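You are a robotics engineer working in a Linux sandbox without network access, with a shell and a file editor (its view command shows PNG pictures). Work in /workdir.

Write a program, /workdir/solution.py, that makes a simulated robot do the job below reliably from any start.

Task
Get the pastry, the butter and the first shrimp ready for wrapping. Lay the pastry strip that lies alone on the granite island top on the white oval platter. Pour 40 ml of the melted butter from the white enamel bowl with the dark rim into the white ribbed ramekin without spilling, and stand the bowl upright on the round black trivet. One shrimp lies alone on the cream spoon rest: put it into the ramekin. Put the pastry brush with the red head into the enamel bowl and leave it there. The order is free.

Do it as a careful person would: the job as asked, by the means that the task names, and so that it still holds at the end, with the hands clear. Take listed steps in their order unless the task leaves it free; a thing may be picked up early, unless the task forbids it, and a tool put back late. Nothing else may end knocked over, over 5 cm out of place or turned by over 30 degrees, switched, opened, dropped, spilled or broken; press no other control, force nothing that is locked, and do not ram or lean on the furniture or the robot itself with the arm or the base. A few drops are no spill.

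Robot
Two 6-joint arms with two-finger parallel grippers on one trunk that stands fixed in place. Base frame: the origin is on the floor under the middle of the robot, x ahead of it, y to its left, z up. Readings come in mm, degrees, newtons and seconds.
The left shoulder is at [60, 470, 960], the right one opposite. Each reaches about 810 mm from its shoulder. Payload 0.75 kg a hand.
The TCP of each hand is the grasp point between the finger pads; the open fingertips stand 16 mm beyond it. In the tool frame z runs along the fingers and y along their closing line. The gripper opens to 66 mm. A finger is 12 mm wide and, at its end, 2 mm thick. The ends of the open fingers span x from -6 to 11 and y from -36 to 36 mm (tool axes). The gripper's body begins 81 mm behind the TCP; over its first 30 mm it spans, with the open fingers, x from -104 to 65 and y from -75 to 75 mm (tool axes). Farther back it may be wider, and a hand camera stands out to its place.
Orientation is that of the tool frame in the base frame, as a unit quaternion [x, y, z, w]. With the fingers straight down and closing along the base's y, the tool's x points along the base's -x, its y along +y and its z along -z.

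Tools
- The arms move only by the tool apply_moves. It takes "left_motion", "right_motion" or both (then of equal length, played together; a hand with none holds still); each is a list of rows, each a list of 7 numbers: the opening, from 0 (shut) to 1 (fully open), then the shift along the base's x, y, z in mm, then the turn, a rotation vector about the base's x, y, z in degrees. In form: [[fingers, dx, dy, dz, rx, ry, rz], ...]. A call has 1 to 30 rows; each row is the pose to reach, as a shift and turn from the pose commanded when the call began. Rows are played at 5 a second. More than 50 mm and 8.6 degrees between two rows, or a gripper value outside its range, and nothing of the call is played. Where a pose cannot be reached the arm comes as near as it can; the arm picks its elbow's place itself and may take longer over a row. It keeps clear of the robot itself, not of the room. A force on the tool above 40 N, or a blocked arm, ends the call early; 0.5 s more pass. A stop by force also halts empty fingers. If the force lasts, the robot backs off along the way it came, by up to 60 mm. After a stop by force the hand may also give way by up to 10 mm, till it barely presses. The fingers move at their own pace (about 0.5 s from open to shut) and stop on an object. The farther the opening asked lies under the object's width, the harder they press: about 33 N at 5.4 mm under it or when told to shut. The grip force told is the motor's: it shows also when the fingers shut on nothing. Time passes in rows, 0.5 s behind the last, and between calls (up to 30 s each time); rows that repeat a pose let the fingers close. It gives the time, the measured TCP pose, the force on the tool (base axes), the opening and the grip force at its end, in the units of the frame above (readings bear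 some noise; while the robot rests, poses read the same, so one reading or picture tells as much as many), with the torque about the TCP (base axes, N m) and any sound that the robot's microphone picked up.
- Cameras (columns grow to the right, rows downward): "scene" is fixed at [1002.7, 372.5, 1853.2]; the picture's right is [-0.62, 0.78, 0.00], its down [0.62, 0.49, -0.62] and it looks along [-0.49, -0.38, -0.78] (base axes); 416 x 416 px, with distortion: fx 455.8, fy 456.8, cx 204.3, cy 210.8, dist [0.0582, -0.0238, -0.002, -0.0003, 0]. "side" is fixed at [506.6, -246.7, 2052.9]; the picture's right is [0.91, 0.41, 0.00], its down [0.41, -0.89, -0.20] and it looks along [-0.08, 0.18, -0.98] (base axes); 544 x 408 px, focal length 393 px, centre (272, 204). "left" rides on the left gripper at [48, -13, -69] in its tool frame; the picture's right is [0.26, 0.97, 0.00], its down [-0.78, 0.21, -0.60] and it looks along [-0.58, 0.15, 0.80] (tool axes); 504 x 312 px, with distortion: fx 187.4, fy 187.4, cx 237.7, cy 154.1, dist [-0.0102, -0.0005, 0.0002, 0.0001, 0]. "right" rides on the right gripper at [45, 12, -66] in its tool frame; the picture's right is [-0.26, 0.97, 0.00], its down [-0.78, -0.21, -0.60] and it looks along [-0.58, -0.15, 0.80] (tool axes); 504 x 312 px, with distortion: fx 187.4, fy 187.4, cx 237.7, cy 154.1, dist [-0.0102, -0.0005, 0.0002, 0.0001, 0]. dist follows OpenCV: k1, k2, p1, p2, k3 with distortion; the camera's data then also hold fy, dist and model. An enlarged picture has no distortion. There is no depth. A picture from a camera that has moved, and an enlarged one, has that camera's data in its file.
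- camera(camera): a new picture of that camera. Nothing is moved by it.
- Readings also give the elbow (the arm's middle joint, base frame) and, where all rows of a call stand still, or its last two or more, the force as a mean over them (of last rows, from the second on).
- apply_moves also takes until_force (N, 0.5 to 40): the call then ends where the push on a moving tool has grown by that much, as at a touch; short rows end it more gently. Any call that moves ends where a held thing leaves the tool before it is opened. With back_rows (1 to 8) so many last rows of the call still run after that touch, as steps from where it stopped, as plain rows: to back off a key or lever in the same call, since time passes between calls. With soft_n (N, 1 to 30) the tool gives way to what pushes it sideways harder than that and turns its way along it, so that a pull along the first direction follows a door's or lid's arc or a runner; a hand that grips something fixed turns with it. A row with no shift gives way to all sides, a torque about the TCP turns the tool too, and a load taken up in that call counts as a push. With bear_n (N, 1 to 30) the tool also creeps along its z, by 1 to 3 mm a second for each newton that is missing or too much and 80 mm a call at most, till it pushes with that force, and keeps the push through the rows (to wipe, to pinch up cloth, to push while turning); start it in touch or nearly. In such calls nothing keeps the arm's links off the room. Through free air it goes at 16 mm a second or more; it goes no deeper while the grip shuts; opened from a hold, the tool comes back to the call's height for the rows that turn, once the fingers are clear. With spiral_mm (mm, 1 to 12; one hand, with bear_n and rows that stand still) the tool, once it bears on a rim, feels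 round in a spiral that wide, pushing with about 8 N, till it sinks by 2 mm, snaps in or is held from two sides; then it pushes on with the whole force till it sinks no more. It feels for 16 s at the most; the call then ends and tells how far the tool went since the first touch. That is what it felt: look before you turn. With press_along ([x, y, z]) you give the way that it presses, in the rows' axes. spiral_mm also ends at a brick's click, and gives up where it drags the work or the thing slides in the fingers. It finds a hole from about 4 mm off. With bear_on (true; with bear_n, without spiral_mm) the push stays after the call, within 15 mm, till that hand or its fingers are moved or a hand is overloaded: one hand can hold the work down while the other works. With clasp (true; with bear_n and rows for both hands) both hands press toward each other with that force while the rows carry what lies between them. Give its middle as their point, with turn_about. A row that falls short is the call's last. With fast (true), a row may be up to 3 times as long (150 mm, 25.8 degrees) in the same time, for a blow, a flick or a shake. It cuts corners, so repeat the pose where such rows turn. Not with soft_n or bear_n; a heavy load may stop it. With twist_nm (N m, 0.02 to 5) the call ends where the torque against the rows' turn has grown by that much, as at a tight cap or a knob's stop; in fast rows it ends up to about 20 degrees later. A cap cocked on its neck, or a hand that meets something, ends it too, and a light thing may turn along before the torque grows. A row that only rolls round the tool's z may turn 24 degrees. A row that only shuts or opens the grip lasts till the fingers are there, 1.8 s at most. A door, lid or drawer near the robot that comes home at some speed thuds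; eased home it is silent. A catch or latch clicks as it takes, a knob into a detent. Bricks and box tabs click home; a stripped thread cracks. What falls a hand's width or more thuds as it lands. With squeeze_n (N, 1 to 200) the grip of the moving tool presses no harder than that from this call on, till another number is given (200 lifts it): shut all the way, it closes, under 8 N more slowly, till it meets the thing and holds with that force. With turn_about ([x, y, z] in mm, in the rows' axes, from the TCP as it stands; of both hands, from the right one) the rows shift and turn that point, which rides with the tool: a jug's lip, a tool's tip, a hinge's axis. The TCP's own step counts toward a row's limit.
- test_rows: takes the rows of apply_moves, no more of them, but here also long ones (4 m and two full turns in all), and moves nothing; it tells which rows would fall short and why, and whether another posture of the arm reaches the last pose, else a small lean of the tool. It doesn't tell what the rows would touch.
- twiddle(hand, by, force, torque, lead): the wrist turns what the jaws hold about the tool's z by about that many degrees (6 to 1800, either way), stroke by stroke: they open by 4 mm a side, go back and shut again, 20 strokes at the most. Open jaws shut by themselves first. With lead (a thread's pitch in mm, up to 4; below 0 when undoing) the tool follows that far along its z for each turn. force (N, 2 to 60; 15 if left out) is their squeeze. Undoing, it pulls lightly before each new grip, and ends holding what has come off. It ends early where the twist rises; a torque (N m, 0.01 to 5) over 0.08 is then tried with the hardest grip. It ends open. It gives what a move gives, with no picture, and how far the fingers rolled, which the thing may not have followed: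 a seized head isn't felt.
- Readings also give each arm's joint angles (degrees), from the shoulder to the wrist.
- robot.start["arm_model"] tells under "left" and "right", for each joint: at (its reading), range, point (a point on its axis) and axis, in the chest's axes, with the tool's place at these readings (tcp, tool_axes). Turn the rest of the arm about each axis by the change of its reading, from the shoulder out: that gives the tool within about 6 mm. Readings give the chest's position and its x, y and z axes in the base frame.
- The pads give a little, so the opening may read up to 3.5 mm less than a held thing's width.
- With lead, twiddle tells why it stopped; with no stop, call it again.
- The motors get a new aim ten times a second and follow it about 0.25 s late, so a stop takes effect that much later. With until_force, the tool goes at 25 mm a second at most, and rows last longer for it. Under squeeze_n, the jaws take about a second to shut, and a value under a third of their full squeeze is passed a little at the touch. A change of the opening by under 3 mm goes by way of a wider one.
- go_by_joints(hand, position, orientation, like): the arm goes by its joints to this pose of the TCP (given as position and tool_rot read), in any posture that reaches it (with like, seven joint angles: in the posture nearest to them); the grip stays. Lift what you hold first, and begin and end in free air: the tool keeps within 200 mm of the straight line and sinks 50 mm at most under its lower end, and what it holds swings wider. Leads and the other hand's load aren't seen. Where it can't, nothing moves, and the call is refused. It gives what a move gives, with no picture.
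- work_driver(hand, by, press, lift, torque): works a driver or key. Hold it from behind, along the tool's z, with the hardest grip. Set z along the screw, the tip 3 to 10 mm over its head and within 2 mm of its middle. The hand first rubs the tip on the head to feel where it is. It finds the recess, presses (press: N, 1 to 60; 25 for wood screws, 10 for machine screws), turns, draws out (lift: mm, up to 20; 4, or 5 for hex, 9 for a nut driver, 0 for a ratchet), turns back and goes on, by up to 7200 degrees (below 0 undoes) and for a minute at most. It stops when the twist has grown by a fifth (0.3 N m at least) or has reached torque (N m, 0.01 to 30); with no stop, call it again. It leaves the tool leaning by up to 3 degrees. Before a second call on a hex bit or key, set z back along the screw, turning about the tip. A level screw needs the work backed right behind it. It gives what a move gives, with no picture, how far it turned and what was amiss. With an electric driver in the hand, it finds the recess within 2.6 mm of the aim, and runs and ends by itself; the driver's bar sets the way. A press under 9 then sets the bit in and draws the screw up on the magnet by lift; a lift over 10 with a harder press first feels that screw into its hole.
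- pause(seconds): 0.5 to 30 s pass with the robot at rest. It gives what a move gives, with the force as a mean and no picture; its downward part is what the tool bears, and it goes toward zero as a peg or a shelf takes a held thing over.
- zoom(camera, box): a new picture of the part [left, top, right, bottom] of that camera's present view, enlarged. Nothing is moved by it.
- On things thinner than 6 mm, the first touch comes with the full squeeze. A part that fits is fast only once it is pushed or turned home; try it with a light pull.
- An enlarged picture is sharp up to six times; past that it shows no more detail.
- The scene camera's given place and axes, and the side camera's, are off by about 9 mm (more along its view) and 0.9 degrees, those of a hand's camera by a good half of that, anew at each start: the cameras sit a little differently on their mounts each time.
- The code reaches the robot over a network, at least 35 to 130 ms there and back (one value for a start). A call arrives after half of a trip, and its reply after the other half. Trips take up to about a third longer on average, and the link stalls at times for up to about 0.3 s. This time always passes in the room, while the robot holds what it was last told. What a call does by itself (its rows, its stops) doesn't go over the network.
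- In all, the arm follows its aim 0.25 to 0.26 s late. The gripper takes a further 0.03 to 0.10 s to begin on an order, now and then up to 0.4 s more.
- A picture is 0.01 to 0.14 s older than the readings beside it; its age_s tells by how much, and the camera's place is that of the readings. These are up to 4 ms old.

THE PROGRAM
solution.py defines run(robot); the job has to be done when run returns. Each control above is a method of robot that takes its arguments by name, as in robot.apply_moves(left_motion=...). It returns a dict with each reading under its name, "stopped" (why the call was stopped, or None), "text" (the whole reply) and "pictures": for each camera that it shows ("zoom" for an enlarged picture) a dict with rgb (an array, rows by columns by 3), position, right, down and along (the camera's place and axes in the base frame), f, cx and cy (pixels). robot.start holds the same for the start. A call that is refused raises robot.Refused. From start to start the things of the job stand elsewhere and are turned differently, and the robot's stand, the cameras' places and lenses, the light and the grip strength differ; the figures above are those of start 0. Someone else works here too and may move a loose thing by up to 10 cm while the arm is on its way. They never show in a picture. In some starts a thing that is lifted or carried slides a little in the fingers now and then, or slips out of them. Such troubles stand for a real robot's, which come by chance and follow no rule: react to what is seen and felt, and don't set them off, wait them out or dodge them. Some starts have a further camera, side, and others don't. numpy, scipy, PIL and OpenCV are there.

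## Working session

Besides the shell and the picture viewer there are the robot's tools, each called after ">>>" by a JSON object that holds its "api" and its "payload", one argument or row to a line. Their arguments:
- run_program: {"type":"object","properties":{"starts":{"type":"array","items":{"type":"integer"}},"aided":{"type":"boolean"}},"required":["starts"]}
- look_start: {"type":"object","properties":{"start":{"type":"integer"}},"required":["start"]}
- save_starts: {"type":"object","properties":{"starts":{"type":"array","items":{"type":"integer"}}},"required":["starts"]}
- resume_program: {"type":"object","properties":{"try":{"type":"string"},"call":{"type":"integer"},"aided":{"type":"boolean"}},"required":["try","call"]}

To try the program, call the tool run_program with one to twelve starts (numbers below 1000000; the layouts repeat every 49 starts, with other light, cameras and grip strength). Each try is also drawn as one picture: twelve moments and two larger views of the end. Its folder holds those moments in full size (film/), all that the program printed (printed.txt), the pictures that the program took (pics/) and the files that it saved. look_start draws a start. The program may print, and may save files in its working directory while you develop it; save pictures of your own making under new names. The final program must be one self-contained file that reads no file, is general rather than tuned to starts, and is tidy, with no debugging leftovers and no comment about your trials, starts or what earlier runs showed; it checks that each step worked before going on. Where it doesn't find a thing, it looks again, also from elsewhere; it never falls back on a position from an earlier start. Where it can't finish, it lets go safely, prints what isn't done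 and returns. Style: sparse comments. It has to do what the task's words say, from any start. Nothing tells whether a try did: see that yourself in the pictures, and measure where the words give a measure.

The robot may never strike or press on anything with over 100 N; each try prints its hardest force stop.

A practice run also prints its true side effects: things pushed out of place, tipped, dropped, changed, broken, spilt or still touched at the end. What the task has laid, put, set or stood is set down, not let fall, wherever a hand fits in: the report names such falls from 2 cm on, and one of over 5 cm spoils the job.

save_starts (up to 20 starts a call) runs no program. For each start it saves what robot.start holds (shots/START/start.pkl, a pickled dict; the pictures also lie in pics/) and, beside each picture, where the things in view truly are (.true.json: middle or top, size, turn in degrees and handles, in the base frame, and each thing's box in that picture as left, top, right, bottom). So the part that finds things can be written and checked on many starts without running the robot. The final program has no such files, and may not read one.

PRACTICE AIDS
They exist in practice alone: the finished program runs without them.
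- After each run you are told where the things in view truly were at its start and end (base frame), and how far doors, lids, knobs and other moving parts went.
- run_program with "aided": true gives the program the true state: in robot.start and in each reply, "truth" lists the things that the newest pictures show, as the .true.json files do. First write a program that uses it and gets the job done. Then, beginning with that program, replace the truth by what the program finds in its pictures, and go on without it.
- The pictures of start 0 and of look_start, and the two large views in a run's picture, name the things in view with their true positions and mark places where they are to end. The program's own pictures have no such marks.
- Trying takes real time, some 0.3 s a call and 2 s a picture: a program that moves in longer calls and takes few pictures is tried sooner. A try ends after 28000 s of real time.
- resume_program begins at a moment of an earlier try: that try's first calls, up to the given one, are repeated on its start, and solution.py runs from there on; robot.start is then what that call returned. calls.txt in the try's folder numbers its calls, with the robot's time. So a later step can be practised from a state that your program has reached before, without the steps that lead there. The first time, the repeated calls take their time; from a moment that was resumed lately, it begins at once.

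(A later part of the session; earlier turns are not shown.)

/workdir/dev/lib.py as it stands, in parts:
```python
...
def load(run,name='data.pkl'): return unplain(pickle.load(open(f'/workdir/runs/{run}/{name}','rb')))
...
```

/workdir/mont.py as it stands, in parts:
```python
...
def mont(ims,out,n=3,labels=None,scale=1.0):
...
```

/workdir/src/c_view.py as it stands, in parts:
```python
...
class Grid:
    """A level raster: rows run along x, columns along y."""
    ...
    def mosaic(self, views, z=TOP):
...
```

```bash
cd /workdir && cat src/f_rig.py src/g_plan.py
```

```text
# ---------------------------------------------------------------- motion

FULL_OPENING = 66.0
SLACK = np.array([0.09, 0.13, 0.13, 0.25, 0.2, 0.3])  # a joint does not turn back for less


class Stopped(Exception):
    """A move ended early."""


class Rig:
    """The robot with its two arms and its cameras."""

    def __init__(self, robot):
        self.robot, self.reply = robot, robot.start
        self.first = {name: View(picture, name) for name, picture in robot.start["pictures"].items()}
        self.fixed = [name for name in self.first if name not in HANDS]
        self.calibration = Calibration(self.fixed)
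        self.arms = {hand: Arm(self, hand) for hand in HANDS}

    def wait(self, seconds):
        self.reply = self.robot.pause(seconds=seconds)

    def play(self, aims, **options):
        """Plays one row for each set of commanded joint angles."""
        count = max(len(a) for a in aims.values())
        for first in range(0, count, 30):
            motions, index = {}, np.arange(first, min(first + 30, count))
            for arm, q in aims.items():
                arm.aim = q[min(index[-1], len(q) - 1)]
                T, T0 = forward(arm.hand, q[np.minimum(index, len(q) - 1)]), arm.commanded
                motions[arm.hand + "_motion"] = np.c_[np.full(len(T), arm.opening), T[:, :3, 3] - T0[:3, 3],
                                                      turn_between(T0[:3, :3], T[:, :3, :3])].tolist()
                arm.commanded = T[-1]
            self.reply = self.robot.apply_moves(**motions, **options)
            reason = self.reply["stopped"]
            if reason:
                for arm in aims:
                    arm.jump(arm.q + arm.lag(arm.q).mean(0))
                raise Stopped(reason)

    def camera(self, name):
        """Where a camera is now, as a view without a new picture."""
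        view = copy.copy(self.first[name])
        if name in HANDS:
            view.q, view.told = self.arms[name].q, self.arms[name].told @ self.arms[name].mount
        view.T = self.calibration.camera_pose(view)
        return view

    def snap(self, name, box=None):
        if box is None:
            view = View(self.robot.camera(camera=name)["pictures"][name], name)
        else:
            view = View(self.robot.zoom(camera=name, box=[int(v) for v in box])["pictures"]["zoom"], name)
        view.q = self.arms[name].q if name in HANDS else None
        view.T = self.calibration.camera_pose(view)
        return view

    def look(self, name, point, radius):
        """An enlarged picture of the surroundings of a point, if that camera sees it."""
        view = self.camera(name)
        u, size = view.project(point), view.pixel_size(point)
        if size <= 0 or (u < 5).any() or (u > view.size - 5).any():
            return None
        half = max(radius / size, 20)
        return self.snap(name, [*np.maximum(u - half, 0), *np.minimum(u + half, view.size)])


class Arm:
    """One arm. Its soft joints trail their aim, by an amount that depends on the way they turn."""

    def __init__(self, rig, hand):
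        self.rig, self.hand = rig, hand
        self.opening, self.squeeze = 1.0, 200
        self.aim, self.commanded = self.q, self.told
        self.mount = np.linalg.inv(self.told) @ rig.first[hand].told
        self.way, self.bias = np.zeros(6, int), np.zeros((2, 6))

    @property
    def q(self):
        return np.delete(self.rig.reply[self.hand + "_joint angles"], 2) * MIRROR[self.hand]

    @property
    def told(self):
        reply = self.rig.reply
        return pose(reply[self.hand + "_position"], Rotation.from_quat(reply[self.hand + "_tool_rot"]).as_matrix())

    @property
    def tool(self):
        return self.rig.calibration.correction(self.hand, self.q) @ self.told

    @property
    def width(self):
        return self.rig.reply[self.hand + "_gripper_width"]

    def joints(self, T):
        return inverse(self.hand, T) - self.rig.calibration.zero[self.hand]

    def lag(self, q):
        """Aim less reading, for joints that turn down (first row) and up (second row)."""
        reach = np.hypot(*(skeleton(self.hand, q)[1] - SHOULDER[self.hand])[:2])
        return self.bias + [[-0.15, 0.3 - 0.0061 * reach, -0.9, -0.3, -0.45, -0.3], [0.15, -0.55, 0.1, 0.3, 0.1, 0.3]]

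    def jump(self, q):
        T = forward(self.hand, q)
        self.rig.reply = self.rig.robot.go_by_joints(
            hand=self.hand, position=T[:3, 3].tolist(), orientation=Rotation.from_matrix(T[:3, :3]).as_quat().tolist(),
            like=np.insert(q * MIRROR[self.hand], 2, 0).tolist())
        self.aim, self.commanded = np.array(q, float), T

    def between(self, q0, q1, step=45.0):
        """Rows along the straight line in joint space, none longer than step."""
        for count in itertools.count(1):
            q = np.linspace(q0, q1, count + 1)
            T = forward(self.hand, q)
            if (np.linalg.norm(np.diff(T[:, :3, 3], axis=0), axis=1).max() < step and
                    np.linalg.norm(turn_between(T[:-1, :3, :3], T[1:, :3, :3]), axis=1).max() < min(8.2, step / 3)):
                return q[1:]

    def aims(self, path, hold=0):
        """The aims that make the readings follow a path of joint angles."""
        at, aims = self.q, [self.aim]
        for q in path:
            moves = abs(q - at) > np.where((q > at) == self.way, 0.06, SLACK)
            way = np.where(moves, q > at, self.way).astype(int)
            lag = self.lag(q)[way, range(6)]
            if (way != self.way)[:3].any() and abs(q - at).max() < 4:
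                aims.extend(self.between(aims[-1], np.where(moves, at + lag, aims[-1])))
            aims.extend(self.between(aims[-1], np.where(moves, q + lag, aims[-1])))
            at, self.way = np.where(moves, q, at), way
        return np.array(aims[1:] + aims[-1:] * hold)

    def follow(self, path, hold=2, learn=0.7):
        """Plays a path of joint angles and learns from the lag at its end."""
        aims = self.aims(path, hold)
        moved = abs(aims - self.aim).max(0) > 0
        self.rig.play({self: aims}, squeeze_n=self.squeeze)
        error = self.aim - self.q - self.lag(self.q)[self.way, range(6)]
        self.bias[self.way, range(6)] += learn * np.clip(error, -1.5, 1.5) * moved

    def settle(self, T, tolerance=1.5, tries=3):
        for _ in range(tries):
            if gap(self.tool, T) < tolerance:
                break
            self.follow([self.joints(T)], hold=1)
        return gap(self.tool, T)

    def trace(self, poses, tolerance=None, rows=8):
        """Follows a list of tool poses, taking readings every few rows."""
        path = self.joints(np.asarray(poses))
        for part in np.array_split(path, -(-len(path) // rows)):
            self.follow(part)
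        if tolerance:
            self.settle(poses[-1], tolerance)

    def glide(self, T, step=8.0, tolerance=None, rows=8):
        """A straight move of the tool."""
        self.trace(line(self.tool, T, step), tolerance, rows)

    def raised(self, q, height):
        """The joint angles after the shoulder alone has lifted the hand by that much."""
        reach = np.hypot(*(forward(self.hand, q)[:3, 3] - SHOULDER[self.hand])[:2])
        return q - [0, np.degrees(height / reach), 0, 0, 0, 0]

    def move(self, q, step=35.0, **options):
        self.follow(self.between(self.q, q, step), **options)

    def lower(self, q, step=3.0):
        """Lets the shoulder down to its angle in q, or till the hand meets something. True if it got there."""
        aim = self.q
        while self.q[1] < q[1] - 0.08:
            aim[1] = min(self.raised(aim, -step)[1], max(q[1], aim[1] + 0.12))
            self.follow([aim], hold=1, learn=0)
            if self.q[1] < self.raised(aim, 4)[1]:
                return False
        return True

    def set_fingers(self, width, squeeze=None):
        self.opening, self.squeeze = width / FULL_OPENING, squeeze or self.squeeze
        self.rig.play({self: np.array([self.aim] * 3)}, squeeze_n=self.squeeze)


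def gap(T0, T1):
    """How far two poses lie apart; a degree counts as 1.5 mm."""
    return np.hypot(np.linalg.norm(T0[:3, 3] - T1[:3, 3]), 1.5 * np.linalg.norm(turn_between(T0[:3, :3], T1[:3, :3])))


def line(T0, T1, step):
    angle = np.linalg.norm(turn_between(T0[:3, :3], T1[:3, :3]))
    count = int(max(np.linalg.norm(T1[:3, 3] - T0[:3, 3]), 3 * angle) / step) + 1
    return blend(T0, T1, np.arange(1, count + 1) / count)


# ---------------------------------------------------------------- planning

PARK = np.array([-20.0, -15, 90, 0, 100, 0])


def ease(hand, T):
    """How far poses are from the joints' limits and from a stretched elbow."""
    q = inverse(hand, T)
    return np.minimum(3 * joint_room(q), q[..., 2] - 25)


def hand_clearance(hand, T, width, places, skip=()):
    """The gripper's distance from the things; the fingertips may come down to the top."""
    points = carry(T, np.r_[hand_points(width), HAND_CAMERA[hand]])
    body = points[..., -len(HAND_BODY) - len(HAND_CAMERA[hand]):, 2].min(-1) - TOP
    return np.minimum(clearance(points, places, skip), body)


BOWL_SKIN = SHAPES["bowl"][0].skin()
BOWL_FLOOR = 975.0


def bowl_grip(slant, side, depth=16.0):
    """The tool's pose in the bowl's frame when it pinches the wall at bearing 0."""
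    wall = spin(1, BOWL_FLARE)
    return pose([BOWL_RIM - 2, 0, BOWL_HEIGHT] - depth * wall[:, 2], wall @ spin(0, slant) @ spin(1, 180) @ spin(2, 90 * side))


def bowl_pose(rim_centre, yaw, way, tilt):
    """The bowl at carrying height, tipped toward the bearing way."""
    R = spin(2, way) @ spin(1, tilt) @ spin(2, yaw - way)
    p = rim_centre - BOWL_HEIGHT * R[..., 2]
    p[..., 2] = BOWL_FLOOR - (R[..., 2, :] @ BOWL_SKIN.T).min(-1)
    return pose(p, R)


def pouring(ramekin, yaw, way, tilt):
    back = 16 + BOWL_RIM * np.cos(np.radians(tilt))
    return bowl_pose(ramekin - np.asarray(back)[..., None] * heading(way), yaw, way, tilt)


def combinations(*values):
    return [a.ravel() for a in np.meshgrid(*values, indexing="ij")]


def pinches(point, along, skews, banks):
    """Tool poses with the fingertips' middle at the point, closing across the bearing along; and their faults."""
    skew, bank, lean, flip = combinations(skews, banks, np.arange(-64.0, 65, 4), [0.0, 180])
    T = pose(point, spin(2, along + skew) @ spin(0, bank) @ attitude(0, lean, flip)) @ pose([-2.5, 0, -16])
    return T, (skew / 15) ** 2 + (bank / 15) ** 2
```

```bash
cd /workdir && cat dev/common.py dev/truthworld.py dev/lib.py dev/fake.py dev/v4.py mont.py tools_tab.py
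```

```text
import pickle,time
def tiles(rig,cam,mmpx=1.3):
    v=rig.first[cam]
    g=Grid((250,-660),(781,521),20).at(TOP).reshape(-1,3)
    u=v.project(g); u=u[((u>0)&(u<v.size)).all(1)]
    k=np.clip(v.pixel_size(np.array([520,-50,TOP]))/mmpx,1,6)
    lo,hi=u.min(0),u.max(0); n=np.ceil((hi-lo)/v.size*k).astype(int); out=[]
    for ij in np.ndindex(*n):
        a=lo+(hi-lo)/n*ij; b=a+(hi-lo)/n
        if ((u>=a)&(u<=b)).all(1).sum()<15: continue
        out.append(rig.snap(cam,[*np.maximum(a-2,0),*np.minimum(b+2,v.size)]))
    return out
def plain(o):
    if isinstance(o,View): return dict(o.__dict__,_view=1)
    if isinstance(o,dict): return {k:plain(v) for k,v in o.items()}
    if isinstance(o,(list,tuple)): return [plain(v) for v in o]
    return o
def begin(robot):
    np.set_printoptions(linewidth=200,suppress=True,precision=2)
    rig=Rig(robot); D={'truth':robot.start['truth'],'log':[],'views':{},'shots':[]}
    for h,a in rig.arms.items(): a.jump(PARK*MIRROR[h])
    fixed={c:tiles(rig,c) for c in rig.fixed}
    for P,lean,yaw,roll in [((420,-460,1120),0,0,0),((470,-400,1080),25,60,70),((520,-300,1100),15,0,110),((640,-250,1110),45,0,150),((560,-420,1090),30,-50,0),((380,-330,1090),5,0,-70),((450,-190,1110),10,0,-20)]:
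        q=inverse('right',pose(P,attitude(bearing(np.array(P)-SHOULDER['right'])+yaw,lean,roll)))
        rig.play({a:np.r_[a.between(a.aim,q*MIRROR[h]),[q*MIRROR[h]]] for h,a in rig.arms.items()})
        for h in HANDS: D['shots'].append(rig.snap(h))
    print(rig.calibration.fit(fixed,D['shots']),rig.reply['t'])
    D['fixed']=fixed; D['cal']=(rig.calibration.mount,rig.calibration.zero)
    play=rig.play
    def logged(aims,**kw):
        try: play(aims,**kw)
        finally:
            for a in aims: D['log'].append((rig.reply['t'],a.hand,a.aim.copy(),a.q,a.way.copy(),a.tool,a.width,rig.reply[a.hand+'_ft_force'],rig.reply[a.hand+'_moment']))
            if 'short' in rig.reply['text'] or 'sound' in rig.reply['text'] or 'heard' in rig.reply['text']: print([l for l in rig.reply['text'].split('\n') if 'short' in l or 'sound' in l or 'heard' in l])
    rig.play=logged
    return rig,D,truth_places({t['name']:t for t in robot.start['truth']})
def save(D): pickle.dump(plain(D),open('data.pkl','wb'))
def err(arm,T,tag=''):
    M=arm.tool; print(f"{tag:10s} t={arm.rig.reply['t']:.1f} err",M[:3,3]-T[:3,3],turn_between(T[:3,:3],M[:3,:3]),'e',arm.aim-arm.q,'w',arm.width,'F',arm.rig.reply[arm.hand+'_ft_force'],'q',np.round(arm.q))
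def travel(arm,T): arm.follow(arm.between(arm.q,arm.joints(T),35))
def viewpoint(arm,point,az,elev,dist,off=12):
    T=pose(np.zeros(3),attitude(az+180,90-elev-off,0)); eye=point+dist*(heading(az)*np.cos(np.radians(elev))+UP*np.sin(np.radians(elev)))
    T[:3,3]=eye-T[:3,:3]@arm.mount[:3,3]; return T
def truth_places(TR):
    P={}
    c=lambda n: np.array(TR[n]['centre'],float)
    for k,n in [('bowl','white enamel bowl'),('ramekin','ramekin'),('trivet','trivet'),('platter','serving platter'),('brush','pastry brush')]:
        if n in TR: P[k]=pose([*c(n)[:2],TOP],spin(2,TR[n]['yaw'] if k in('platter','brush') else 0))
    s=c('peeled shrimp')
    P['rest']=pose([s[0]+3.5,s[1]-1,936.5],spin(1,-17))
    P['board']=pose([s[0]+101,s[1]-130,TOP])
    P['shrimp']=s+np.array([(-26,-14,-3),(-14,-16,0),(-2,-14,2),(9,-6,4),(13,6,3),(11,19,3),(3,30,3)])
    k=c('kataifi pastry strip')
    P['strip']=np.linspace(k+[-106,20,0.5],k+[104,-15,0.5],9)
    return P
import glob,sys,pickle,time,os
sys.path.insert(0,'/workdir')
from mont import mont
for _f in sorted(glob.glob('/workdir/src/[a-y]_*.py')): exec(compile(open(_f).read(),_f,'exec'))
np.set_printoptions(linewidth=200,suppress=True,precision=2)
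def qof(rd,h): return np.delete(rd[h+'_joint angles'],2)*MIRROR[h]
def told(rd,h): return pose(rd[h+'_position'],Rotation.from_quat(rd[h+'_tool_rot']).as_matrix())
def unplain(o):
    if isinstance(o,dict):
        if '_view' in o:
            v=View.__new__(View); v.__dict__.update(o); return v
        return {k:unplain(v) for k,v in o.items()}
    if isinstance(o,list): return [unplain(v) for v in o]
    return o
def load(run,name='data.pkl'): return unplain(pickle.load(open(f'/workdir/runs/{run}/{name}','rb')))
def gridpic(v,c,half,z,res=0.25,step=10,marks=()):
    g=Grid(np.array(c[:2])-half,np.array(c[:2])+half,res); im=g.mosaic(v if isinstance(v,list) else [v],z)[0][:,:,::-1].copy()
    hx,hy=np.broadcast_to(half,2)
    for t in range(-300,301,step):
        i=int((t+hx)/res); j=int((t+hy)/res)
        if 0<=i<im.shape[0]: im[i,::3]=(255,0,0); cv2.putText(im,str(t),(0,i),0,0.35,(0,255,0))
        if 0<=j<im.shape[1]: im[::3,j]=(255,0,0); cv2.putText(im,str(t),(j,10),0,0.35,(0,255,0))
    for m in marks:
        for p in np.atleast_2d(m):
            s=on_plane((v[0] if isinstance(v,list) else v).T,(v[0] if isinstance(v,list) else v).rays(p[None]),z)[0]; cv2.circle(im,(int((s[1]-g.low[1])/res),int((s[0]-g.low[0])/res)),1,(0,0,255),-1)
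    return im
def over(v,pts,k=1.0,gam=0.8):
    im=cv2.resize((255*(v.rgb[:,:,::-1]/255.)**gam).astype(np.uint8),None,fx=k,fy=k,interpolation=cv2.INTER_CUBIC)
    for n,P in enumerate(pts):
        for u in v.project(np.atleast_2d(P)):
            if abs(u).max()<1e4: cv2.circle(im,(int((u[0]+.5)*k),int((u[1]+.5)*k)),1,[(0,0,255),(0,255,0),(255,0,0),(255,0,255),(0,255,255)][n%5],-1)
    return im
# kinematic stand-in for the robot, to catch plain errors before a run
from lib import *
import json
from tools_tab import truth
class Fake:
    class Refused(Exception): pass
    def __init__(s,n):
        s.start=pickle.load(open(f'/workdir/shots/{n}/start.pkl','rb')); s.start['truth']=list(truth(n).values())
        s.T={h:told(s.start,h) for h in HANDS}; s.t=0; s.w={h:66. for h in HANDS}; s.calls=0
    def rep(s,**k):
        r=dict(s.start); r.update(t=s.t,stopped=None,text='',**k); s.calls+=1
        for h in HANDS:
            q=inverse(h,s.T[h]); q=q-np.array([0,-1.4,-.4,0,-.17,0]); T=forward(h,q)
            r[h+'_position']=T[:3,3]; r[h+'_tool_rot']=Rotation.from_matrix(T[:3,:3]).as_quat(); r[h+'_joint angles']=np.insert(q*MIRROR[h],2,0); r[h+'_gripper_width']=s.w[h]
        return r
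    def go_by_joints(s,hand,position,orientation,like): s.T[hand]=pose(position,Rotation.from_quat(orientation).as_matrix()); s.t+=2; return s.rep()
    def apply_moves(s,**k):
        for h in HANDS:
            if h+'_motion' in k:
                m=np.array(k[h+'_motion']); assert 1<=len(m)<=30
                a=np.r_[np.zeros((1,7)),m]; assert np.linalg.norm(np.diff(a[:,1:4],axis=0),axis=1).max()<50
                Rr=turn(a[:,4:]); assert np.linalg.norm(turn_between(Rr[:-1],Rr[1:]),axis=1).max()<8.6
                s.T[h]=pose(s.T[h][:3,3]+m[-1,1:4],turn(m[-1,4:])@s.T[h][:3,:3]); s.w[h]=max(m[-1,0]*66,5); n=len(m)
        s.t+=n*.2+.6; return s.rep()
    def pause(s,seconds): s.t+=seconds; return s.rep()
    def camera(s,camera): return s.rep()
    def zoom(s,camera,box): return s.rep(pictures={'zoom':s.start['pictures'][camera]})
if __name__=='__main__':
    ns={}; exec(compile(open('/workdir/solution.py').read(),'solution','exec'),ns); ns['Calibration'].fit=lambda *a:0; os.chdir('/tmp')
    f=Fake(int(sys.argv[1])); ns['run'](f); print(f.t,f.calls)
from lib import *
ims=[];lab=[]
for run,cond in zip(sys.argv[2::2],sys.argv[3::2]):
    D=load(run)
    for k,vs in D['views'].items():
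        for v in vs:
            if eval(cond): ims.append(v.rgb[:,:,::-1]); lab.append(run[-3:]+' '+k+' '+v.name)
n=int(sys.argv[1]); W=1600//n; H=W*3//4
out=np.zeros((H*((len(ims)+n-1)//n),W*n,3),np.uint8)
for i,(im,l) in enumerate(zip(ims,lab)):
    im=cv2.resize(im,(W,int(W*im.shape[0]/im.shape[1]))); o=max(0,(im.shape[0]-H)//2); im=im[o:o+H].copy()
    cv2.putText(im,l,(2,12),0,0.5,(0,255,0)); out[i//n*H:i//n*H+im.shape[0],i%n*W:i%n*W+W]=im
cv2.imwrite('/tmp/a.png',out)
import sys,cv2,numpy as np,os
def mont(ims,out,n=3,labels=None,scale=1.0):
    ims=[cv2.resize(i,None,fx=scale,fy=scale,interpolation=cv2.INTER_AREA if scale<1 else cv2.INTER_CUBIC) if scale!=1 else i.copy() for i in ims]
    ims=[cv2.cvtColor(i,cv2.COLOR_GRAY2BGR) if i.ndim==2 else i for i in ims]
    h=max(i.shape[0] for i in ims); w=max(i.shape[1] for i in ims)
    M=np.zeros((h*((len(ims)+n-1)//n),w*n,3),np.uint8)
    for k,i in enumerate(ims):
        if labels: cv2.putText(i,labels[k],(5,15),0,0.5,(0,255,0),1)
        M[k//n*h:k//n*h+i.shape[0],k%n*w:k%n*w+i.shape[1]]=i
    cv2.imwrite(out,M)
if __name__=='__main__':
    out=sys.argv[1]; n=int(sys.argv[2]); sc=float(sys.argv[3]); fs=sys.argv[4:]
    mont([cv2.imread(f) for f in fs],out,n,[os.path.basename(f)[:-4] for f in fs],sc)
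import json,glob,pickle,numpy as np
def truth(s):
    T={}
    for f in sorted(glob.glob(f'/workdir/shots/{s}/pics/*.true.json')):
        for t in json.load(open(f))['things']: T[t['name']]=t
    return T
if __name__=='__main__':
  for s in range(60):
    T=truth(s); d=pickle.load(open(f'shots/{s}/start.pkl','rb'))
    o=f'{s:2d} '+('S ' if 'side' in d['pictures'] else '- ')
    for n in ['kataifi pastry strip','serving platter','white enamel bowl','ramekin','trivet','peeled shrimp','pastry brush']:
        t=T.get(n)
        if t is None: o+=' None'; continue
        o+=' |'+' '.join(f'{v:4.0f}' for v in t['centre'])+(f" y{t['yaw']:4.0f}" if 'yaw' in t and n in('serving platter','pastry brush') else '')
    print(o, set(T)-set(['kataifi pastry strip','serving platter','white enamel bowl','ramekin','trivet','peeled shrimp','pastry brush']) or '')
```

```bash
cd /workdir && cat dev/x2.py dev/x3.py; python3 -c "
import json
print(json.dumps(json.load(open('shots/0/pics/000_scene.true.json')))[:6000])"; ls shots/0 shots/0/pics runs/010_start4 runs/010_start4/film
```

```text
def run(robot):
    rig,D,P=begin(robot)
    try: work(robot,rig,D,P)
    finally: save(D)
def work(robot,rig,D,P):
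    R,L=rig.arms['right'],rig.arms['left']
    rm=P['ramekin'][:3,3]
    def shots(tag,pt,r,cams=None):
        for c in cams or rig.fixed:
            v=rig.look(c,pt,r)
            if v: D['views'].setdefault(tag,[]).append(v)
    slant,way,phi=40,150,120
    best=[]
    for side in(-1,1):
        G=bowl_grip(slant,side); yaw=np.arange(200,300,5.); B=P['bowl']@pose(np.zeros(3),spin(2,yaw))
        e=np.minimum(ease('right',B@G),50)+np.minimum(hand_clearance('right',B@G,30,P),8)*3-abs(yaw-way-phi)*0.05
        Tp=pouring(rm,way+phi,way,np.array([40.,55,65]))@G
        print(side,e.max(),yaw[e.argmax()],ease('right',Tp),hand_clearance('right',Tp,4,P,['bowl']),hand_clearance('right',B@G,30,P)[e.argmax()])
        best.append((min(e.max(),ease('right',Tp).min(),hand_clearance('right',Tp,4,P,['bowl']).min()*3),side,yaw[e.argmax()]))
    _,side,yaw=max(best); G=bowl_grip(slant,side); B=P['bowl']@pose(np.zeros(3),spin(2,yaw)); T=B@G; D['G']=G
    V=viewpoint(L,rm+[0,0,25],125,42,210); print('view',inverse('left',V),hand_clearance('left',V,66,P))
    travel(L,shifted(V,[0,0,40])); L.glide(V); err(L,V,'view')
    shots('empty',rm+[0,0,25],55,rig.fixed+['left']); shots('bowl0',B[:3,3]+[0,0,50],100)
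    up=B[:3,:3]@spin(1,BOWL_FLARE)[:,2]
    R.set_fingers(30)
    travel(R,shifted(T,up*90)); err(R,shifted(T,up*90),'over')
    R.glide(shifted(T,up*42),tolerance=1.5); err(R,shifted(T,up*42),'pre')
    R.glide(T,step=5,tolerance=1.2,rows=4); err(R,T,'at')
    shots('at',T[:3,3],110); D['views']['at'].append(rig.snap('right'))
    R.set_fingers(0,200); err(R,T,'shut'); print(rig.reply['text'])
    shots('shut',T[:3,3],110); D['views']['shut'].append(rig.snap('right'))
    R.load=2.5,(np.linalg.inv(G)@[0,0,25,1])[:3]
    for dz in(10,20,35,61):
        R.glide(shifted(T,[0,0,dz]),step=5); err(R,shifted(T,[0,0,dz]),'lift')
    R.settle(shifted(T,[0,0,61])); err(R,shifted(T,[0,0,61]),'lifted')
    shots('lifted',B[:3,3]+[0,0,110],110); D['views']['lifted'].append(rig.snap('right')); D['lifted']=R.tool
    print([t for t in rig.robot.camera(camera='side')['truth'] if 'bowl' in t['name']])
    s=np.linspace(0,1,25)[1:]; end=pouring(rm,way+phi,way,np.array(36.)); c1=carry(end,np.array([[0,0,BOWL_HEIGHT]]))[0]; c0=B[:3,3]
    path=bowl_pose(c0+s[:,None]*(c1-c0),yaw+s*(way+phi-yaw),way,36*s)@G
    print(ease('right',path))
    R.trace(path,tolerance=1.2); err(R,path[-1],'carried'); D['pour']=[]
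    for tilt in [36,40,43,46,48,50,52,54,56,58,60,62]:
        Tp=pouring(rm,way+phi,way,np.array(float(tilt)))@G
        R.glide(Tp,step=3,tolerance=1.2); rig.wait(1.0); err(R,Tp,f'tilt{tilt}')
        shots(f'tilt{tilt}',rm+[0,0,25],55,['left'])
        if tilt in(36,50,56,62): shots(f'tilt{tilt}',rm+[0,0,70],140); D['views'][f'tilt{tilt}'].append(rig.snap('right'))
        r=rig.robot.camera(camera='side'); D['pour'].append((tilt,R.tool,r['truth'])); print([t for t in r['truth'] if 'bowl' in t['name'] or 'ramekin' in t['name']])
    Tp=pouring(rm,way+phi,way,np.array(40.))@G; R.glide(Tp,step=5); rig.wait(1.0)
    c0=carry(Tp@np.linalg.inv(G),np.array([[0,0,BOWL_HEIGHT]]))[0]; c1=P['trivet'][:3,3]
    path=bowl_pose(c0+s[:,None]*(c1-c0),way+phi+s*(250-way-phi),way,40*(1-s))@G
    print(ease('right',path))
    R.trace(path,tolerance=1.2); err(R,path[-1],'trivet')
    for dz in(-25,-35,-40,-43,-46,-49):
        Tq=shifted(path[-1],[0,0,dz]); R.glide(Tq,step=4); err(R,Tq,'down')
    shots('down',c1+[0,0,60],130)
    R.load=0,np.zeros(3); R.set_fingers(30); err(R,Tq,'open')
    R.glide(shifted(Tq,(Tq@np.linalg.inv(G))[:3,:3]@spin(1,BOWL_FLARE)[:,2]*70)); R.follow(R.between(R.q,PARK+[0,15,-10,0,0,0]))
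    shots('full',rm+[0,0,25],55,rig.fixed+['left']); shots('bowl1',c1+[0,0,68],100)
def run(robot):
    rig,D,P=begin(robot)
    try: work(robot,rig,D,P)
    finally: save(D)
def work(robot,rig,D,P):
    R,L=rig.arms['right'],rig.arms['left']
    rm=P['ramekin'][:3,3]
    def shots(tag,pt,r,cams=None,name=None):
        for c in cams or rig.fixed:
            v=rig.look(c,pt,r) if c in rig.fixed else rig.snap(c)
            if v: D['views'].setdefault(tag,[]).append(v)
        if name: print(tag,[t for t in robot.camera(camera='side')['truth'] if name in t['name']])
    def descend(arm,T,tag):
        q=arm.joints(T); arm.move(arm.raised(q,110)); arm.move(arm.raised(q,35),15)
        H=forward(arm.hand,arm.raised(q,35)+rig.calibration.zero[arm.hand]); arm.settle(H); err(arm,H,tag+' pre')
        arm.move(arm.raised(q,8),6); ok=arm.lower(q); err(arm,T,tag+f' {ok}')
    def park(a): a.move(a.raised(a.q,100),15); a.move(PARK*MIRROR[a.hand])
    R.move(PARK)
    # strip
    sp=P['strip']; ax=unit(sp[-1]-sp[0]); c=sp[4]; g=c-55*ax; g[2]=TOP+3
    T,f=pinches(g,bearing(ax),[0.],[0.]); sc=np.minimum(ease('left',T),40)/5+np.minimum(hand_clearance('left',T,50,P),6)+4*-T[:,2,2]
    T=T[sc.argmax()]; T[2,3]+=TOP+1.5-carry(T,hand_points(50))[:,2].min(); print('strip',T[:3,2],hand_clearance('left',T,50,P))
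    L.set_fingers(50); descend(L,T,'strip'); shots('strip at',g,130,rig.fixed+['left'])
    L.set_fingers(0,4); err(L,T,'shut'); print(rig.reply['left_grasp_force'])
    T1=shifted(T,-50*ax+[0,0,3]); L.glide(T1,step=6); err(L,T1,'drag'); shots('drag',c-50*ax,140,None,'strip')
    for h in(25,60,110):
        L.glide(shifted(T1,[0,0,h]),step=8); err(L,shifted(T1,[0,0,h]),'lift'); shots(f'lift{h}',c-50*ax+[0,0,h/2],140,rig.fixed+['left'],'strip')
    tgt=pose(P['platter'][:3,3]+[0,0,5.5+6],spin(2,-85-bearing(ax)))@pose(-c)@T; print(ease('left',tgt),hand_clearance('left',tgt,40,P))
    q=L.joints(tgt); L.move(L.raised(q,110),20); shots('over',tgt[:3,3]+[0,-50,50],160)
    for h in(60,30,10):
        L.move(L.raised(q,h),8); shots(f'down{h}',tgt[:3,3]+[0,-50,20],160,['scene'])
    print(L.lower(q)); err(L,tgt,'laid'); L.set_fingers(48); park(L); shots('laid',P['platter'][:3,3],170,None,'strip')
    # shrimp
    sp=P['shrimp']; tang=bearing(np.gradient(sp,axis=0)); best=[]
    for hand in HANDS:
      for i in range(1,7):
        T,f=pinches(sp[i],tang[i],np.arange(-32,33,8.),np.arange(-24,25,8.))
        e=ease(hand,T); ok=e>8; T,f,e=T[ok],f[ok],e[ok]
        if not len(T): continue
        for dz in(-5,-3,-1,1):
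            T2=shifted(T,[0,0,dz]); c=hand_clearance(hand,T2,30,P,['bowl'] if hand=='left' else [])
            sc=np.where(c<0,-99,np.minimum(c,3)+np.minimum(e,25)/5-f*.6-dz*.7-0.15*(i-2.5)**2); j=sc.argmax(); best.append((sc[j],hand,i,dz,c[j],e[j],f[j],T2[j]))
    b=max(best,key=lambda b:b[0]); print(b); hand,T=b[1],b[-1]; A=rig.arms[hand]
    A.set_fingers(30); descend(A,T,'shrimp'); shots('shrimp at',sp[3],70,rig.fixed+[hand],'shrimp')
    A.set_fingers(0,5); err(A,T,'shut'); shots('shrimp shut',sp[3],70,rig.fixed+[hand],'shrimp'); held=carry(np.linalg.inv(A.tool),sp)
    A.move(A.raised(A.q,70),8); err(A,T,'lifted'); shots('shrimp up',A.tool[:3,3],70,rig.fixed+[hand],'shrimp')
    yaw,pitch,drop=combinations(np.arange(-60,61,10.),np.arange(0,41,5.),[0,5,10,15,20,25,30.])
    az=bearing(T[:3,2]); Rm=spin(2,az+yaw)@spin(1,pitch)@spin(2,-az)@T[:3,:3]; pts=held@np.swapaxes(Rm,1,2)
    p=rm-(pts.max(1)+pts.min(1))/2; p[:,2]=922.5+9+drop-pts[:,:,2].min(1); Tp=pose(p,Rm)
    c=hand_clearance(hand,Tp,30,P); e=ease(hand,Tp); sc=np.where(c<1,-99,np.minimum(c,4))+np.minimum(e,25)/5-drop/5-pitch/20-abs(yaw)/100; j=sc.argmax(); print(yaw[j],pitch[j],drop[j],c[j],e[j])
    descend(A,Tp[j],'put'); shots('put',rm+[0,0,40],80,None,'shrimp'); A.set_fingers(min(A.width+10,34)); park(A); shots('put2',rm+[0,0,40],70,None,'shrimp')
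    # brush
    B=P['brush']; g=carry(B,np.array([[-58,0,2.]]))[0]
    T,f=pinches(g,bearing(B[:3,0]),[-10,0,10.],[-15,0,15.]); f=f+3*(1+T[:,2,2]); T[:,2,3]+=TOP+1.5-carry(T,hand_points(44))[:,:,2].min(1)
    s0=np.minimum(ease('right',T),30)/5+np.minimum(hand_clearance('right',T,44,P,['brush']),8)-f; k=np.argsort(-s0)[:40]; T,s0=T[k],s0[k]
    beta=np.arange(0,360,15.); Bp=P['bowl']@pose(np.zeros(3),spin(2,beta))@pose([30,0,6],spin(1,34))@pose([-103,0,0])
    Tp=Bp[None]@(np.linalg.inv(B)@T)[:,None]; sc=s0[:,None]+np.minimum(ease('right',Tp),30)/5+np.minimum(hand_clearance('right',Tp,36,P,['brush']),8)
    i,j=np.unravel_index(sc.argmax(),sc.shape); print('brush',s0[i],sc[i,j],beta[j],T[i,:3,2],Tp[i,j,:3,2])
    R.set_fingers(44); descend(R,T[i],'brush'); shots('brush at',g,130,rig.fixed+['right'])
    R.set_fingers(0,200); err(R,T[i],'shut'); R.move(R.raised(R.q,150),15); shots('brush up',R.tool[:3,3],170,rig.fixed+['right'],'brush')
    descend(R,Tp[i,j],'brush in'); shots('brush in',P['bowl'][:3,3]+[0,0,60],140,None,'brush'); R.set_fingers(36); shots('brush let',P['bowl'][:3,3]+[0,0,60],140,None,'brush'); park(R)
    shots('end',P['bowl'][:3,3]+[0,0,60],140,None,'brush')
{"time_s": 0.0, "things": [{"name": "kataifi pastry strip", "centre": [578.0, 101.0, 919.0], "corners": [[685.0, 102.0, 916.0], [479.0, 129.0, 915.0], [464.0, 113.0, 918.0], [680.0, 70.0, 914.0]], "top_z": 927.0, "box": [187, 260, 268, 335]}, {"name": "serving platter", "centre": [610.0, 250.0, 928.0], "size": [300.0, 207.0, 28.0], "yaw": -90.0, "tilt": 0, "foot_top_z": [914.0, 942.0], "box": [215, 287, 348, 403]}, {"name": "white enamel bowl", "centre": [661.0, -208.0, 953.0], "size": [160.0, 156.0, 78.0], "yaw": -174.0, "tilt": 0, "foot_top_z": [914.0, 992.0], "box": [68, 206, 139, 267]}, {"name":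 "ramekin", "centre": [600.0, 0.0, 937.0], "size": [90.0, 88.0, 46.0], "yaw": -90.0, "tilt": 0, "foot_top_z": [914.0, 960.0], "box": [170, 252, 209, 294]}, {"name": "trivet", "centre": [425.0, -72.0, 923.0], "size": [180.0, 180.0, 18.0], "yaw": -90.0, "tilt": 0, "foot_top_z": [914.0, 932.0], "box": [177, 188, 246, 245]}, {"name": "peeled shrimp", "centre": [684.0, 33.0, 932.0], "corners": [[704.0, 47.0, 938.0], [683.0, 67.0, 932.0], [656.0, 16.0, 922.0], [677.0, 9.0, 933.0]], "top_z": 943.0, "box": [169, 296, 198, 322]}, {"name": "pastry brush", "centre": [589.0, -378.0, 920.0], "size": [206.0, 36.0, 11.0], "yaw": 171.0, "tilt": 0, "foot_top_z": [914.0, 925.0], "handles": [[627.0, -384.0, 919.0]], "box": [49, 176, 119, 222]}]}
runs/010_start4:
calls.txt
data.pkl
film
film.png
pics
printed.txt
solution.py

runs/010_start4/film:
00_0s.png
01_11s.png
02_37s.png
03_49s.png
04_66s.png
05_79s.png
06_100s.png
07_111s.png
08_132s.png
09_150s.png
10_178s.png
11_195s.png

shots/0:
pics
start.pkl

shots/0/pics:
000_left.json
000_left.png
000_left.true.json
000_right.json
000_right.png
000_right.true.json
000_scene.json
000_scene.png
000_scene.true.json
000_side.json
000_side.png
000_side.true.json
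```

View /workdir/start0/pics/000_scene.png

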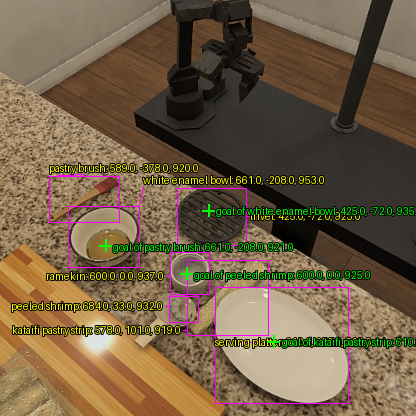

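```bash
cd /workdir/dev && cat > v5.py <<'E'
from lib import *
D=load(sys.argv[1]); 
g=Grid((300,-560),(820,440),1.0)
ims=[g.mosaic(D['fixed'][c],930)[0][:,:,::-1] for c in D['fixed']]
print({c:(len(D['fixed'][c]),D['fixed'][c][0].size,D['fixed'][c][0].eye) for c in D['fixed']})
mont(ims,'/tmp/a.png',1)
E
python3 v5.py 010_start0; cat ../runs/010_start4/printed.txt | cut -c1-260
```

```text
{'scene': (4, array([416, 416]), array([1001.18,  369.51, 1860.92])), 'side': (6, array([544, 408]), array([ 508.83, -245.82, 2052.84]))}
{'left': 6, 'right': 7} 23.7
strip [ 0.52 -0.09 -0.85] 6.229967897188556
strip pre  t=45.8 err [ 0.91 -0.41  0.92] [ 0.01 -0.25 -0.27] e [ 0.09 -0.14 -0.83  0.06  0.21  0.01] w 49.9 F [-4.5, 6.0, 2.2] q [-61.  30.  71.  32.  57. -63.]
strip True t=49.8 err [ 2.18 -1.47  4.93] [-0.7  -0.42  0.18] e [-0.01 -0.17 -1.04  0.16  0.61  0.05] w 49.9 F [-9.0, 16.5, -2.3] q [-61.  33.  70.  32.  57. -64.]
shut       t=54.4 err [ 2.77 -1.41  4.69] [-0.37 -0.32  0.71] e [-0.01 -0.47 -0.34  0.16 -0.19  0.15] w 0.0 F [-2.9, 6.3, 1.8] q [-61.  34.  70.  32.  58. -64.]
14.8
drag       t=58.4 err [ 1.85  0.1  -0.09] [-0.47  0.13  0.15] e [-0.47 -2.82  0.06  0.5  -0.01 -0.27] w 0.0 F [9.7, -18.8, -1.2] q [-65.  27.  81.  34.  56. -70.]
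drag [{'name': 'kataifi pastry strip', 'centre': [434.0, 11.0, 920.0], 'corners': [[548.0, 3.0, 917.0], [321.0, 47.0, 922.0], [325.0, 32.0, 916.0], [542.0, -29.0, 914.0]], 'top_z': 929.0}]
lift       t=60.7 err [-1.41 -1.37  1.47] [-0.38  0.11 -0.04] e [-0.3  -2.72 -0.84  0.36  0.33  0.11] w 0.0 F [2.0, -2.2, -8.5] q [-66.  26.  78.  33.  59. -68.]
lift25 [{'name': 'kataifi pastry strip', 'centre': [419.0, 13.0, 931.0], 'corners': [[523.0, 11.0, 917.0], [325.0, 52.0, 937.0], [325.0, 52.0, 937.0], [520.0, -21.0, 914.0]], 'top_z': 955.0}]
lift       t=63.2 err [-1.56 -1.11  0.24] [-0.08 -0.18  0.11] e [-0.1  -2.73 -0.86  0.06  0.3   0.53] w 0.0 F [1.7, -2.4, -7.4] q [-66.  24.  74.  32.  65. -65.]
lift60 [{'name': 'kataifi pastry strip', 'centre': [413.0, 13.0, 951.0], 'corners': [[511.0, 9.0, 916.0], [325.0, 51.0, 974.0], [325.0, 51.0, 974.0], [507.0, -23.0, 914.0]], 'top_z': 990.0}]
lift       t=66.2 err [-0.04  0.33  3.6 ] [-0.2  -0.08 -0.19] e [ 0.16 -2.45 -0.68  0.24  0.14 -0.01] w 0.0 F [-0.7, 0.1, -6.9] q [-66.  24.  65.  30.  73. -60.]
lift110 [{'name': 'kataifi pastry strip', 'centre': [402.0, 15.0, 989.0], 'corners': [[475.0, 7.0, 914.0], [328.0, 54.0, 1028.0], [328.0, 54.0, 1028.0], [471.0, -23.0, 922.0]], 'top_z': 1044.0}]
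59.80936249630902 1.245993579437711
False
laid       t=85.3 err [ 0.88 -0.07  2.65] [-0.46 -0.01  0.5 ] e [ 0.06  0.29 -0.55 -0.06  0.19 -0.12] w 0.0 F [-11.5, 3.7, 3.3] q [-20.  24.  85. -31.  60.  78.]
laid [{'name': 'kataifi pastry strip', 'centre': [524.0, 188.0, 929.0], 'corners': [[549.0, 145.0, 933.0], [551.0, 207.0, 927.0], [477.0, 250.0, 936.0], [485.0, 117.0, 925.0]], 'top_z': 948.0}]
(np.float64(10.205771697831509), 'right', 3, -5, np.float64(3.0), np.float64(22.98302515582421), np.float64(1.4222222222222223), array([[ -0.63,  -0.6 ,   0.49, 586.68],
       [ -0.57,   0.79,   0.23, -75.19],
       [ -0.52,  -0.14,  -0.84, 945.75],
       [  0.  ,   0.  ,   0.  ,   1.  ]]))
shrimp pre t=111.3 err [ 1.05  0.66 -0.17] [ 0.15 -0.39  0.06] e [-0.1  -0.71 -0.43  0.   -0.02  0.14] w 29.9 F [-16.0, -13.5, -3.1] q [ 40.  42.  49. -12.  54.   3.]
shrimp True t=119.5 err [ 0.42 -0.46 -1.58] [ 0.21  0.05 -0.03] e [-0.   -0.3  -0.22 -0.22 -0.29  0.04] w 30.1 F [-22.9, -18.9, -2.1] q [ 40.  45.  49. -12.  54.   3.]
shrimp at [{'name': 'peeled shrimp', 'centre': [582.0, -68.0, 932.0], 'corners': [[601.0, -45.0, 933.0], [589.0, -31.0, 931.0], [554.0, -85.0, 926.0], [584.0, -89.0, 935.0]], 'top_z': 943.0}]
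shut       t=122.4 err [-0.65  1.9  -2.02] [ 0.15 -0.09  0.31] e [-0.3  -0.3  -0.32  0.08 -0.09 -0.06] w 14.0 F [-7.4, -6.3, 2.2] q [ 40.  45.  49. -12.  54.   3.]
shrimp shut [{'name': 'peeled shrimp', 'centre': [583.0, -70.0, 933.0], 'corners': [[608.0, -65.0, 937.0], [590.0, -34.0, 931.0], [554.0, -87.0, 927.0], [577.0, -92.0, 931.0]], 'top_z': 946.0}]
lifted     t=125.8 err [-2.26 -1.01 64.07] [ 3.67 -4.5   0.23] e [-0.2  -3.06 -0.62 -0.02 -0.19  0.04] w 10.8 F [0.4, 1.6, -7.0] q [ 40.  39.  49. -12.  54.   3.]
shrimp up [{'name': 'peeled shrimp', 'centre': [584.0, -75.0, 994.0], 'corners': [[607.0, -69.0, 999.0], [599.0, -48.0, 973.0], [555.0, -88.0, 986.0], [566.0, -96.0, 994.0]], 'top_z': 1012.0}]
-50.0 0.0 15.0 4.0 32.49448327808079
put pre    t=135.0 err [0.36 0.55 1.82] [ 0.11 -0.04  0.21] e [ 0.24 -2.87  0.17 -0.32 -0.52  0.16] w 10.8 F [5.3, 5.1, -3.7] q [ 51.  34.  57. -35.  77.  66.]
put True   t=140.2 err [ 0.27  2.49 -3.29] [ 0.23 -0.43  0.53] e [ 0.04 -0.6  -0.44 -0.06 -0.34 -0.19] w 10.8 F [-11.3, -12.9, -0.9] q [ 51.  38.  58. -35.  76.  66.]
put [{'name': 'peeled shrimp', 'centre': [499.0, -103.0, 942.0], 'corners': [[528.0, -96.0, 922.0], [468.0, -89.0, 937.0], [470.0, -103.0, 945.0], [518.0, -118.0, 946.0]], 'top_z': 960.0}]
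put2 [{'name': 'peeled shrimp', 'centre': [498.0, -107.0, 930.0], 'corners': [[523.0, -116.0, 930.0], [533.0, -92.0, 927.0], [467.0, -94.0, 928.0], [475.0, -116.0, 933.0]], 'top_z': 940.0}]
brush 14.0 28.0 75.0 [-0. -0. -1.] [-0.14 -0.54 -0.83]
brush pre  t=157.7 err [-0.27 -0.61 -0.53] [ 0.38 -0.43 -0.04] e [ 0.01 -0.2  -0.01 -0.16 -0.05  0.23] w 43.7 F [3.8, 1.3, 6.3] q [ 3.  7. 99. -2. 67. -2.]
brush True t=162.9 err [-0.77 -0.48 -2.13] [-0.18 -0.1  -0.15] e [ 0.01 -0.26 -0.67  0.26  0.34 -0.23] w 43.7 F [-8.2, -0.7, 1.4] q [ 4. 12. 99. -2. 68. -2.]
shut       t=164.6 err [-1.06  0.75 -2.7 ] [ 0.05  0.02 -0.15] e [-0.09 -0.36 -0.57 -0.04  0.24 -0.33] w 16.1 F [-11.8, -0.7, -0.5] q [ 4. 12. 99. -2. 68. -2.]
brush up [{'name': 'pastry brush', 'centre': [393.0, -456.0, 1045.0], 'size': [206.0, 36.0, 11.0], 'yaw': -175.0, 'tilt': 21, 'foot_top_z': [1003.0, 1086.0], 'handles': [[429.0, -452.0, 1058.0]]}]
brush in pre t=178.3 err [ 0.22 -0.12  1.09] [-0.2  -0.21 -0.14] e [ 0.09 -2.41 -0.03 -0.21 -0.13 -0.13] w 16.1 F [22.0, 11.8, 7.7] q [ 29.  23.  63. -28. 111. 129.]
brush in True t=186.6 err [ 0.03 -0.18 -2.43] [-0.38  0.08  0.25] e [-0.01 -0.41 -0.38 -0.21  0.32  0.02] w 16.1 F [-9.6, -7.0, -2.2] q [ 29.  28.  63. -28. 111. 129.]
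brush in [{'name': 'pastry brush', 'centre': [480.0, -299.0, 981.0], 'size': [206.0, 36.0, 11.0], 'yaw': 75.0, 'tilt': 34, 'foot_top_z': [919.0, 1044.0], 'handles': [[471.0, -331.0, 1003.0]]}]
brush let [{'name': 'pastry brush', 'centre': [480.0, -299.0, 981.0], 'size': [206.0, 36.0, 11.0], 'yaw': 75.0, 'tilt': 35, 'foot_top_z': [917.0, 1044.0], 'handles': [[471.0, -330.0, 1002.0]]}]
end [{'name': 'pastry brush', 'centre': [480.0, -299.0, 981.0], 'size': [206.0, 36.0, 11.0], 'yaw': 75.0, 'tilt': 35, 'foot_top_z': [917.0, 1044.0], 'handles': [[471.0, -330.0, 1002.0]]}]
```

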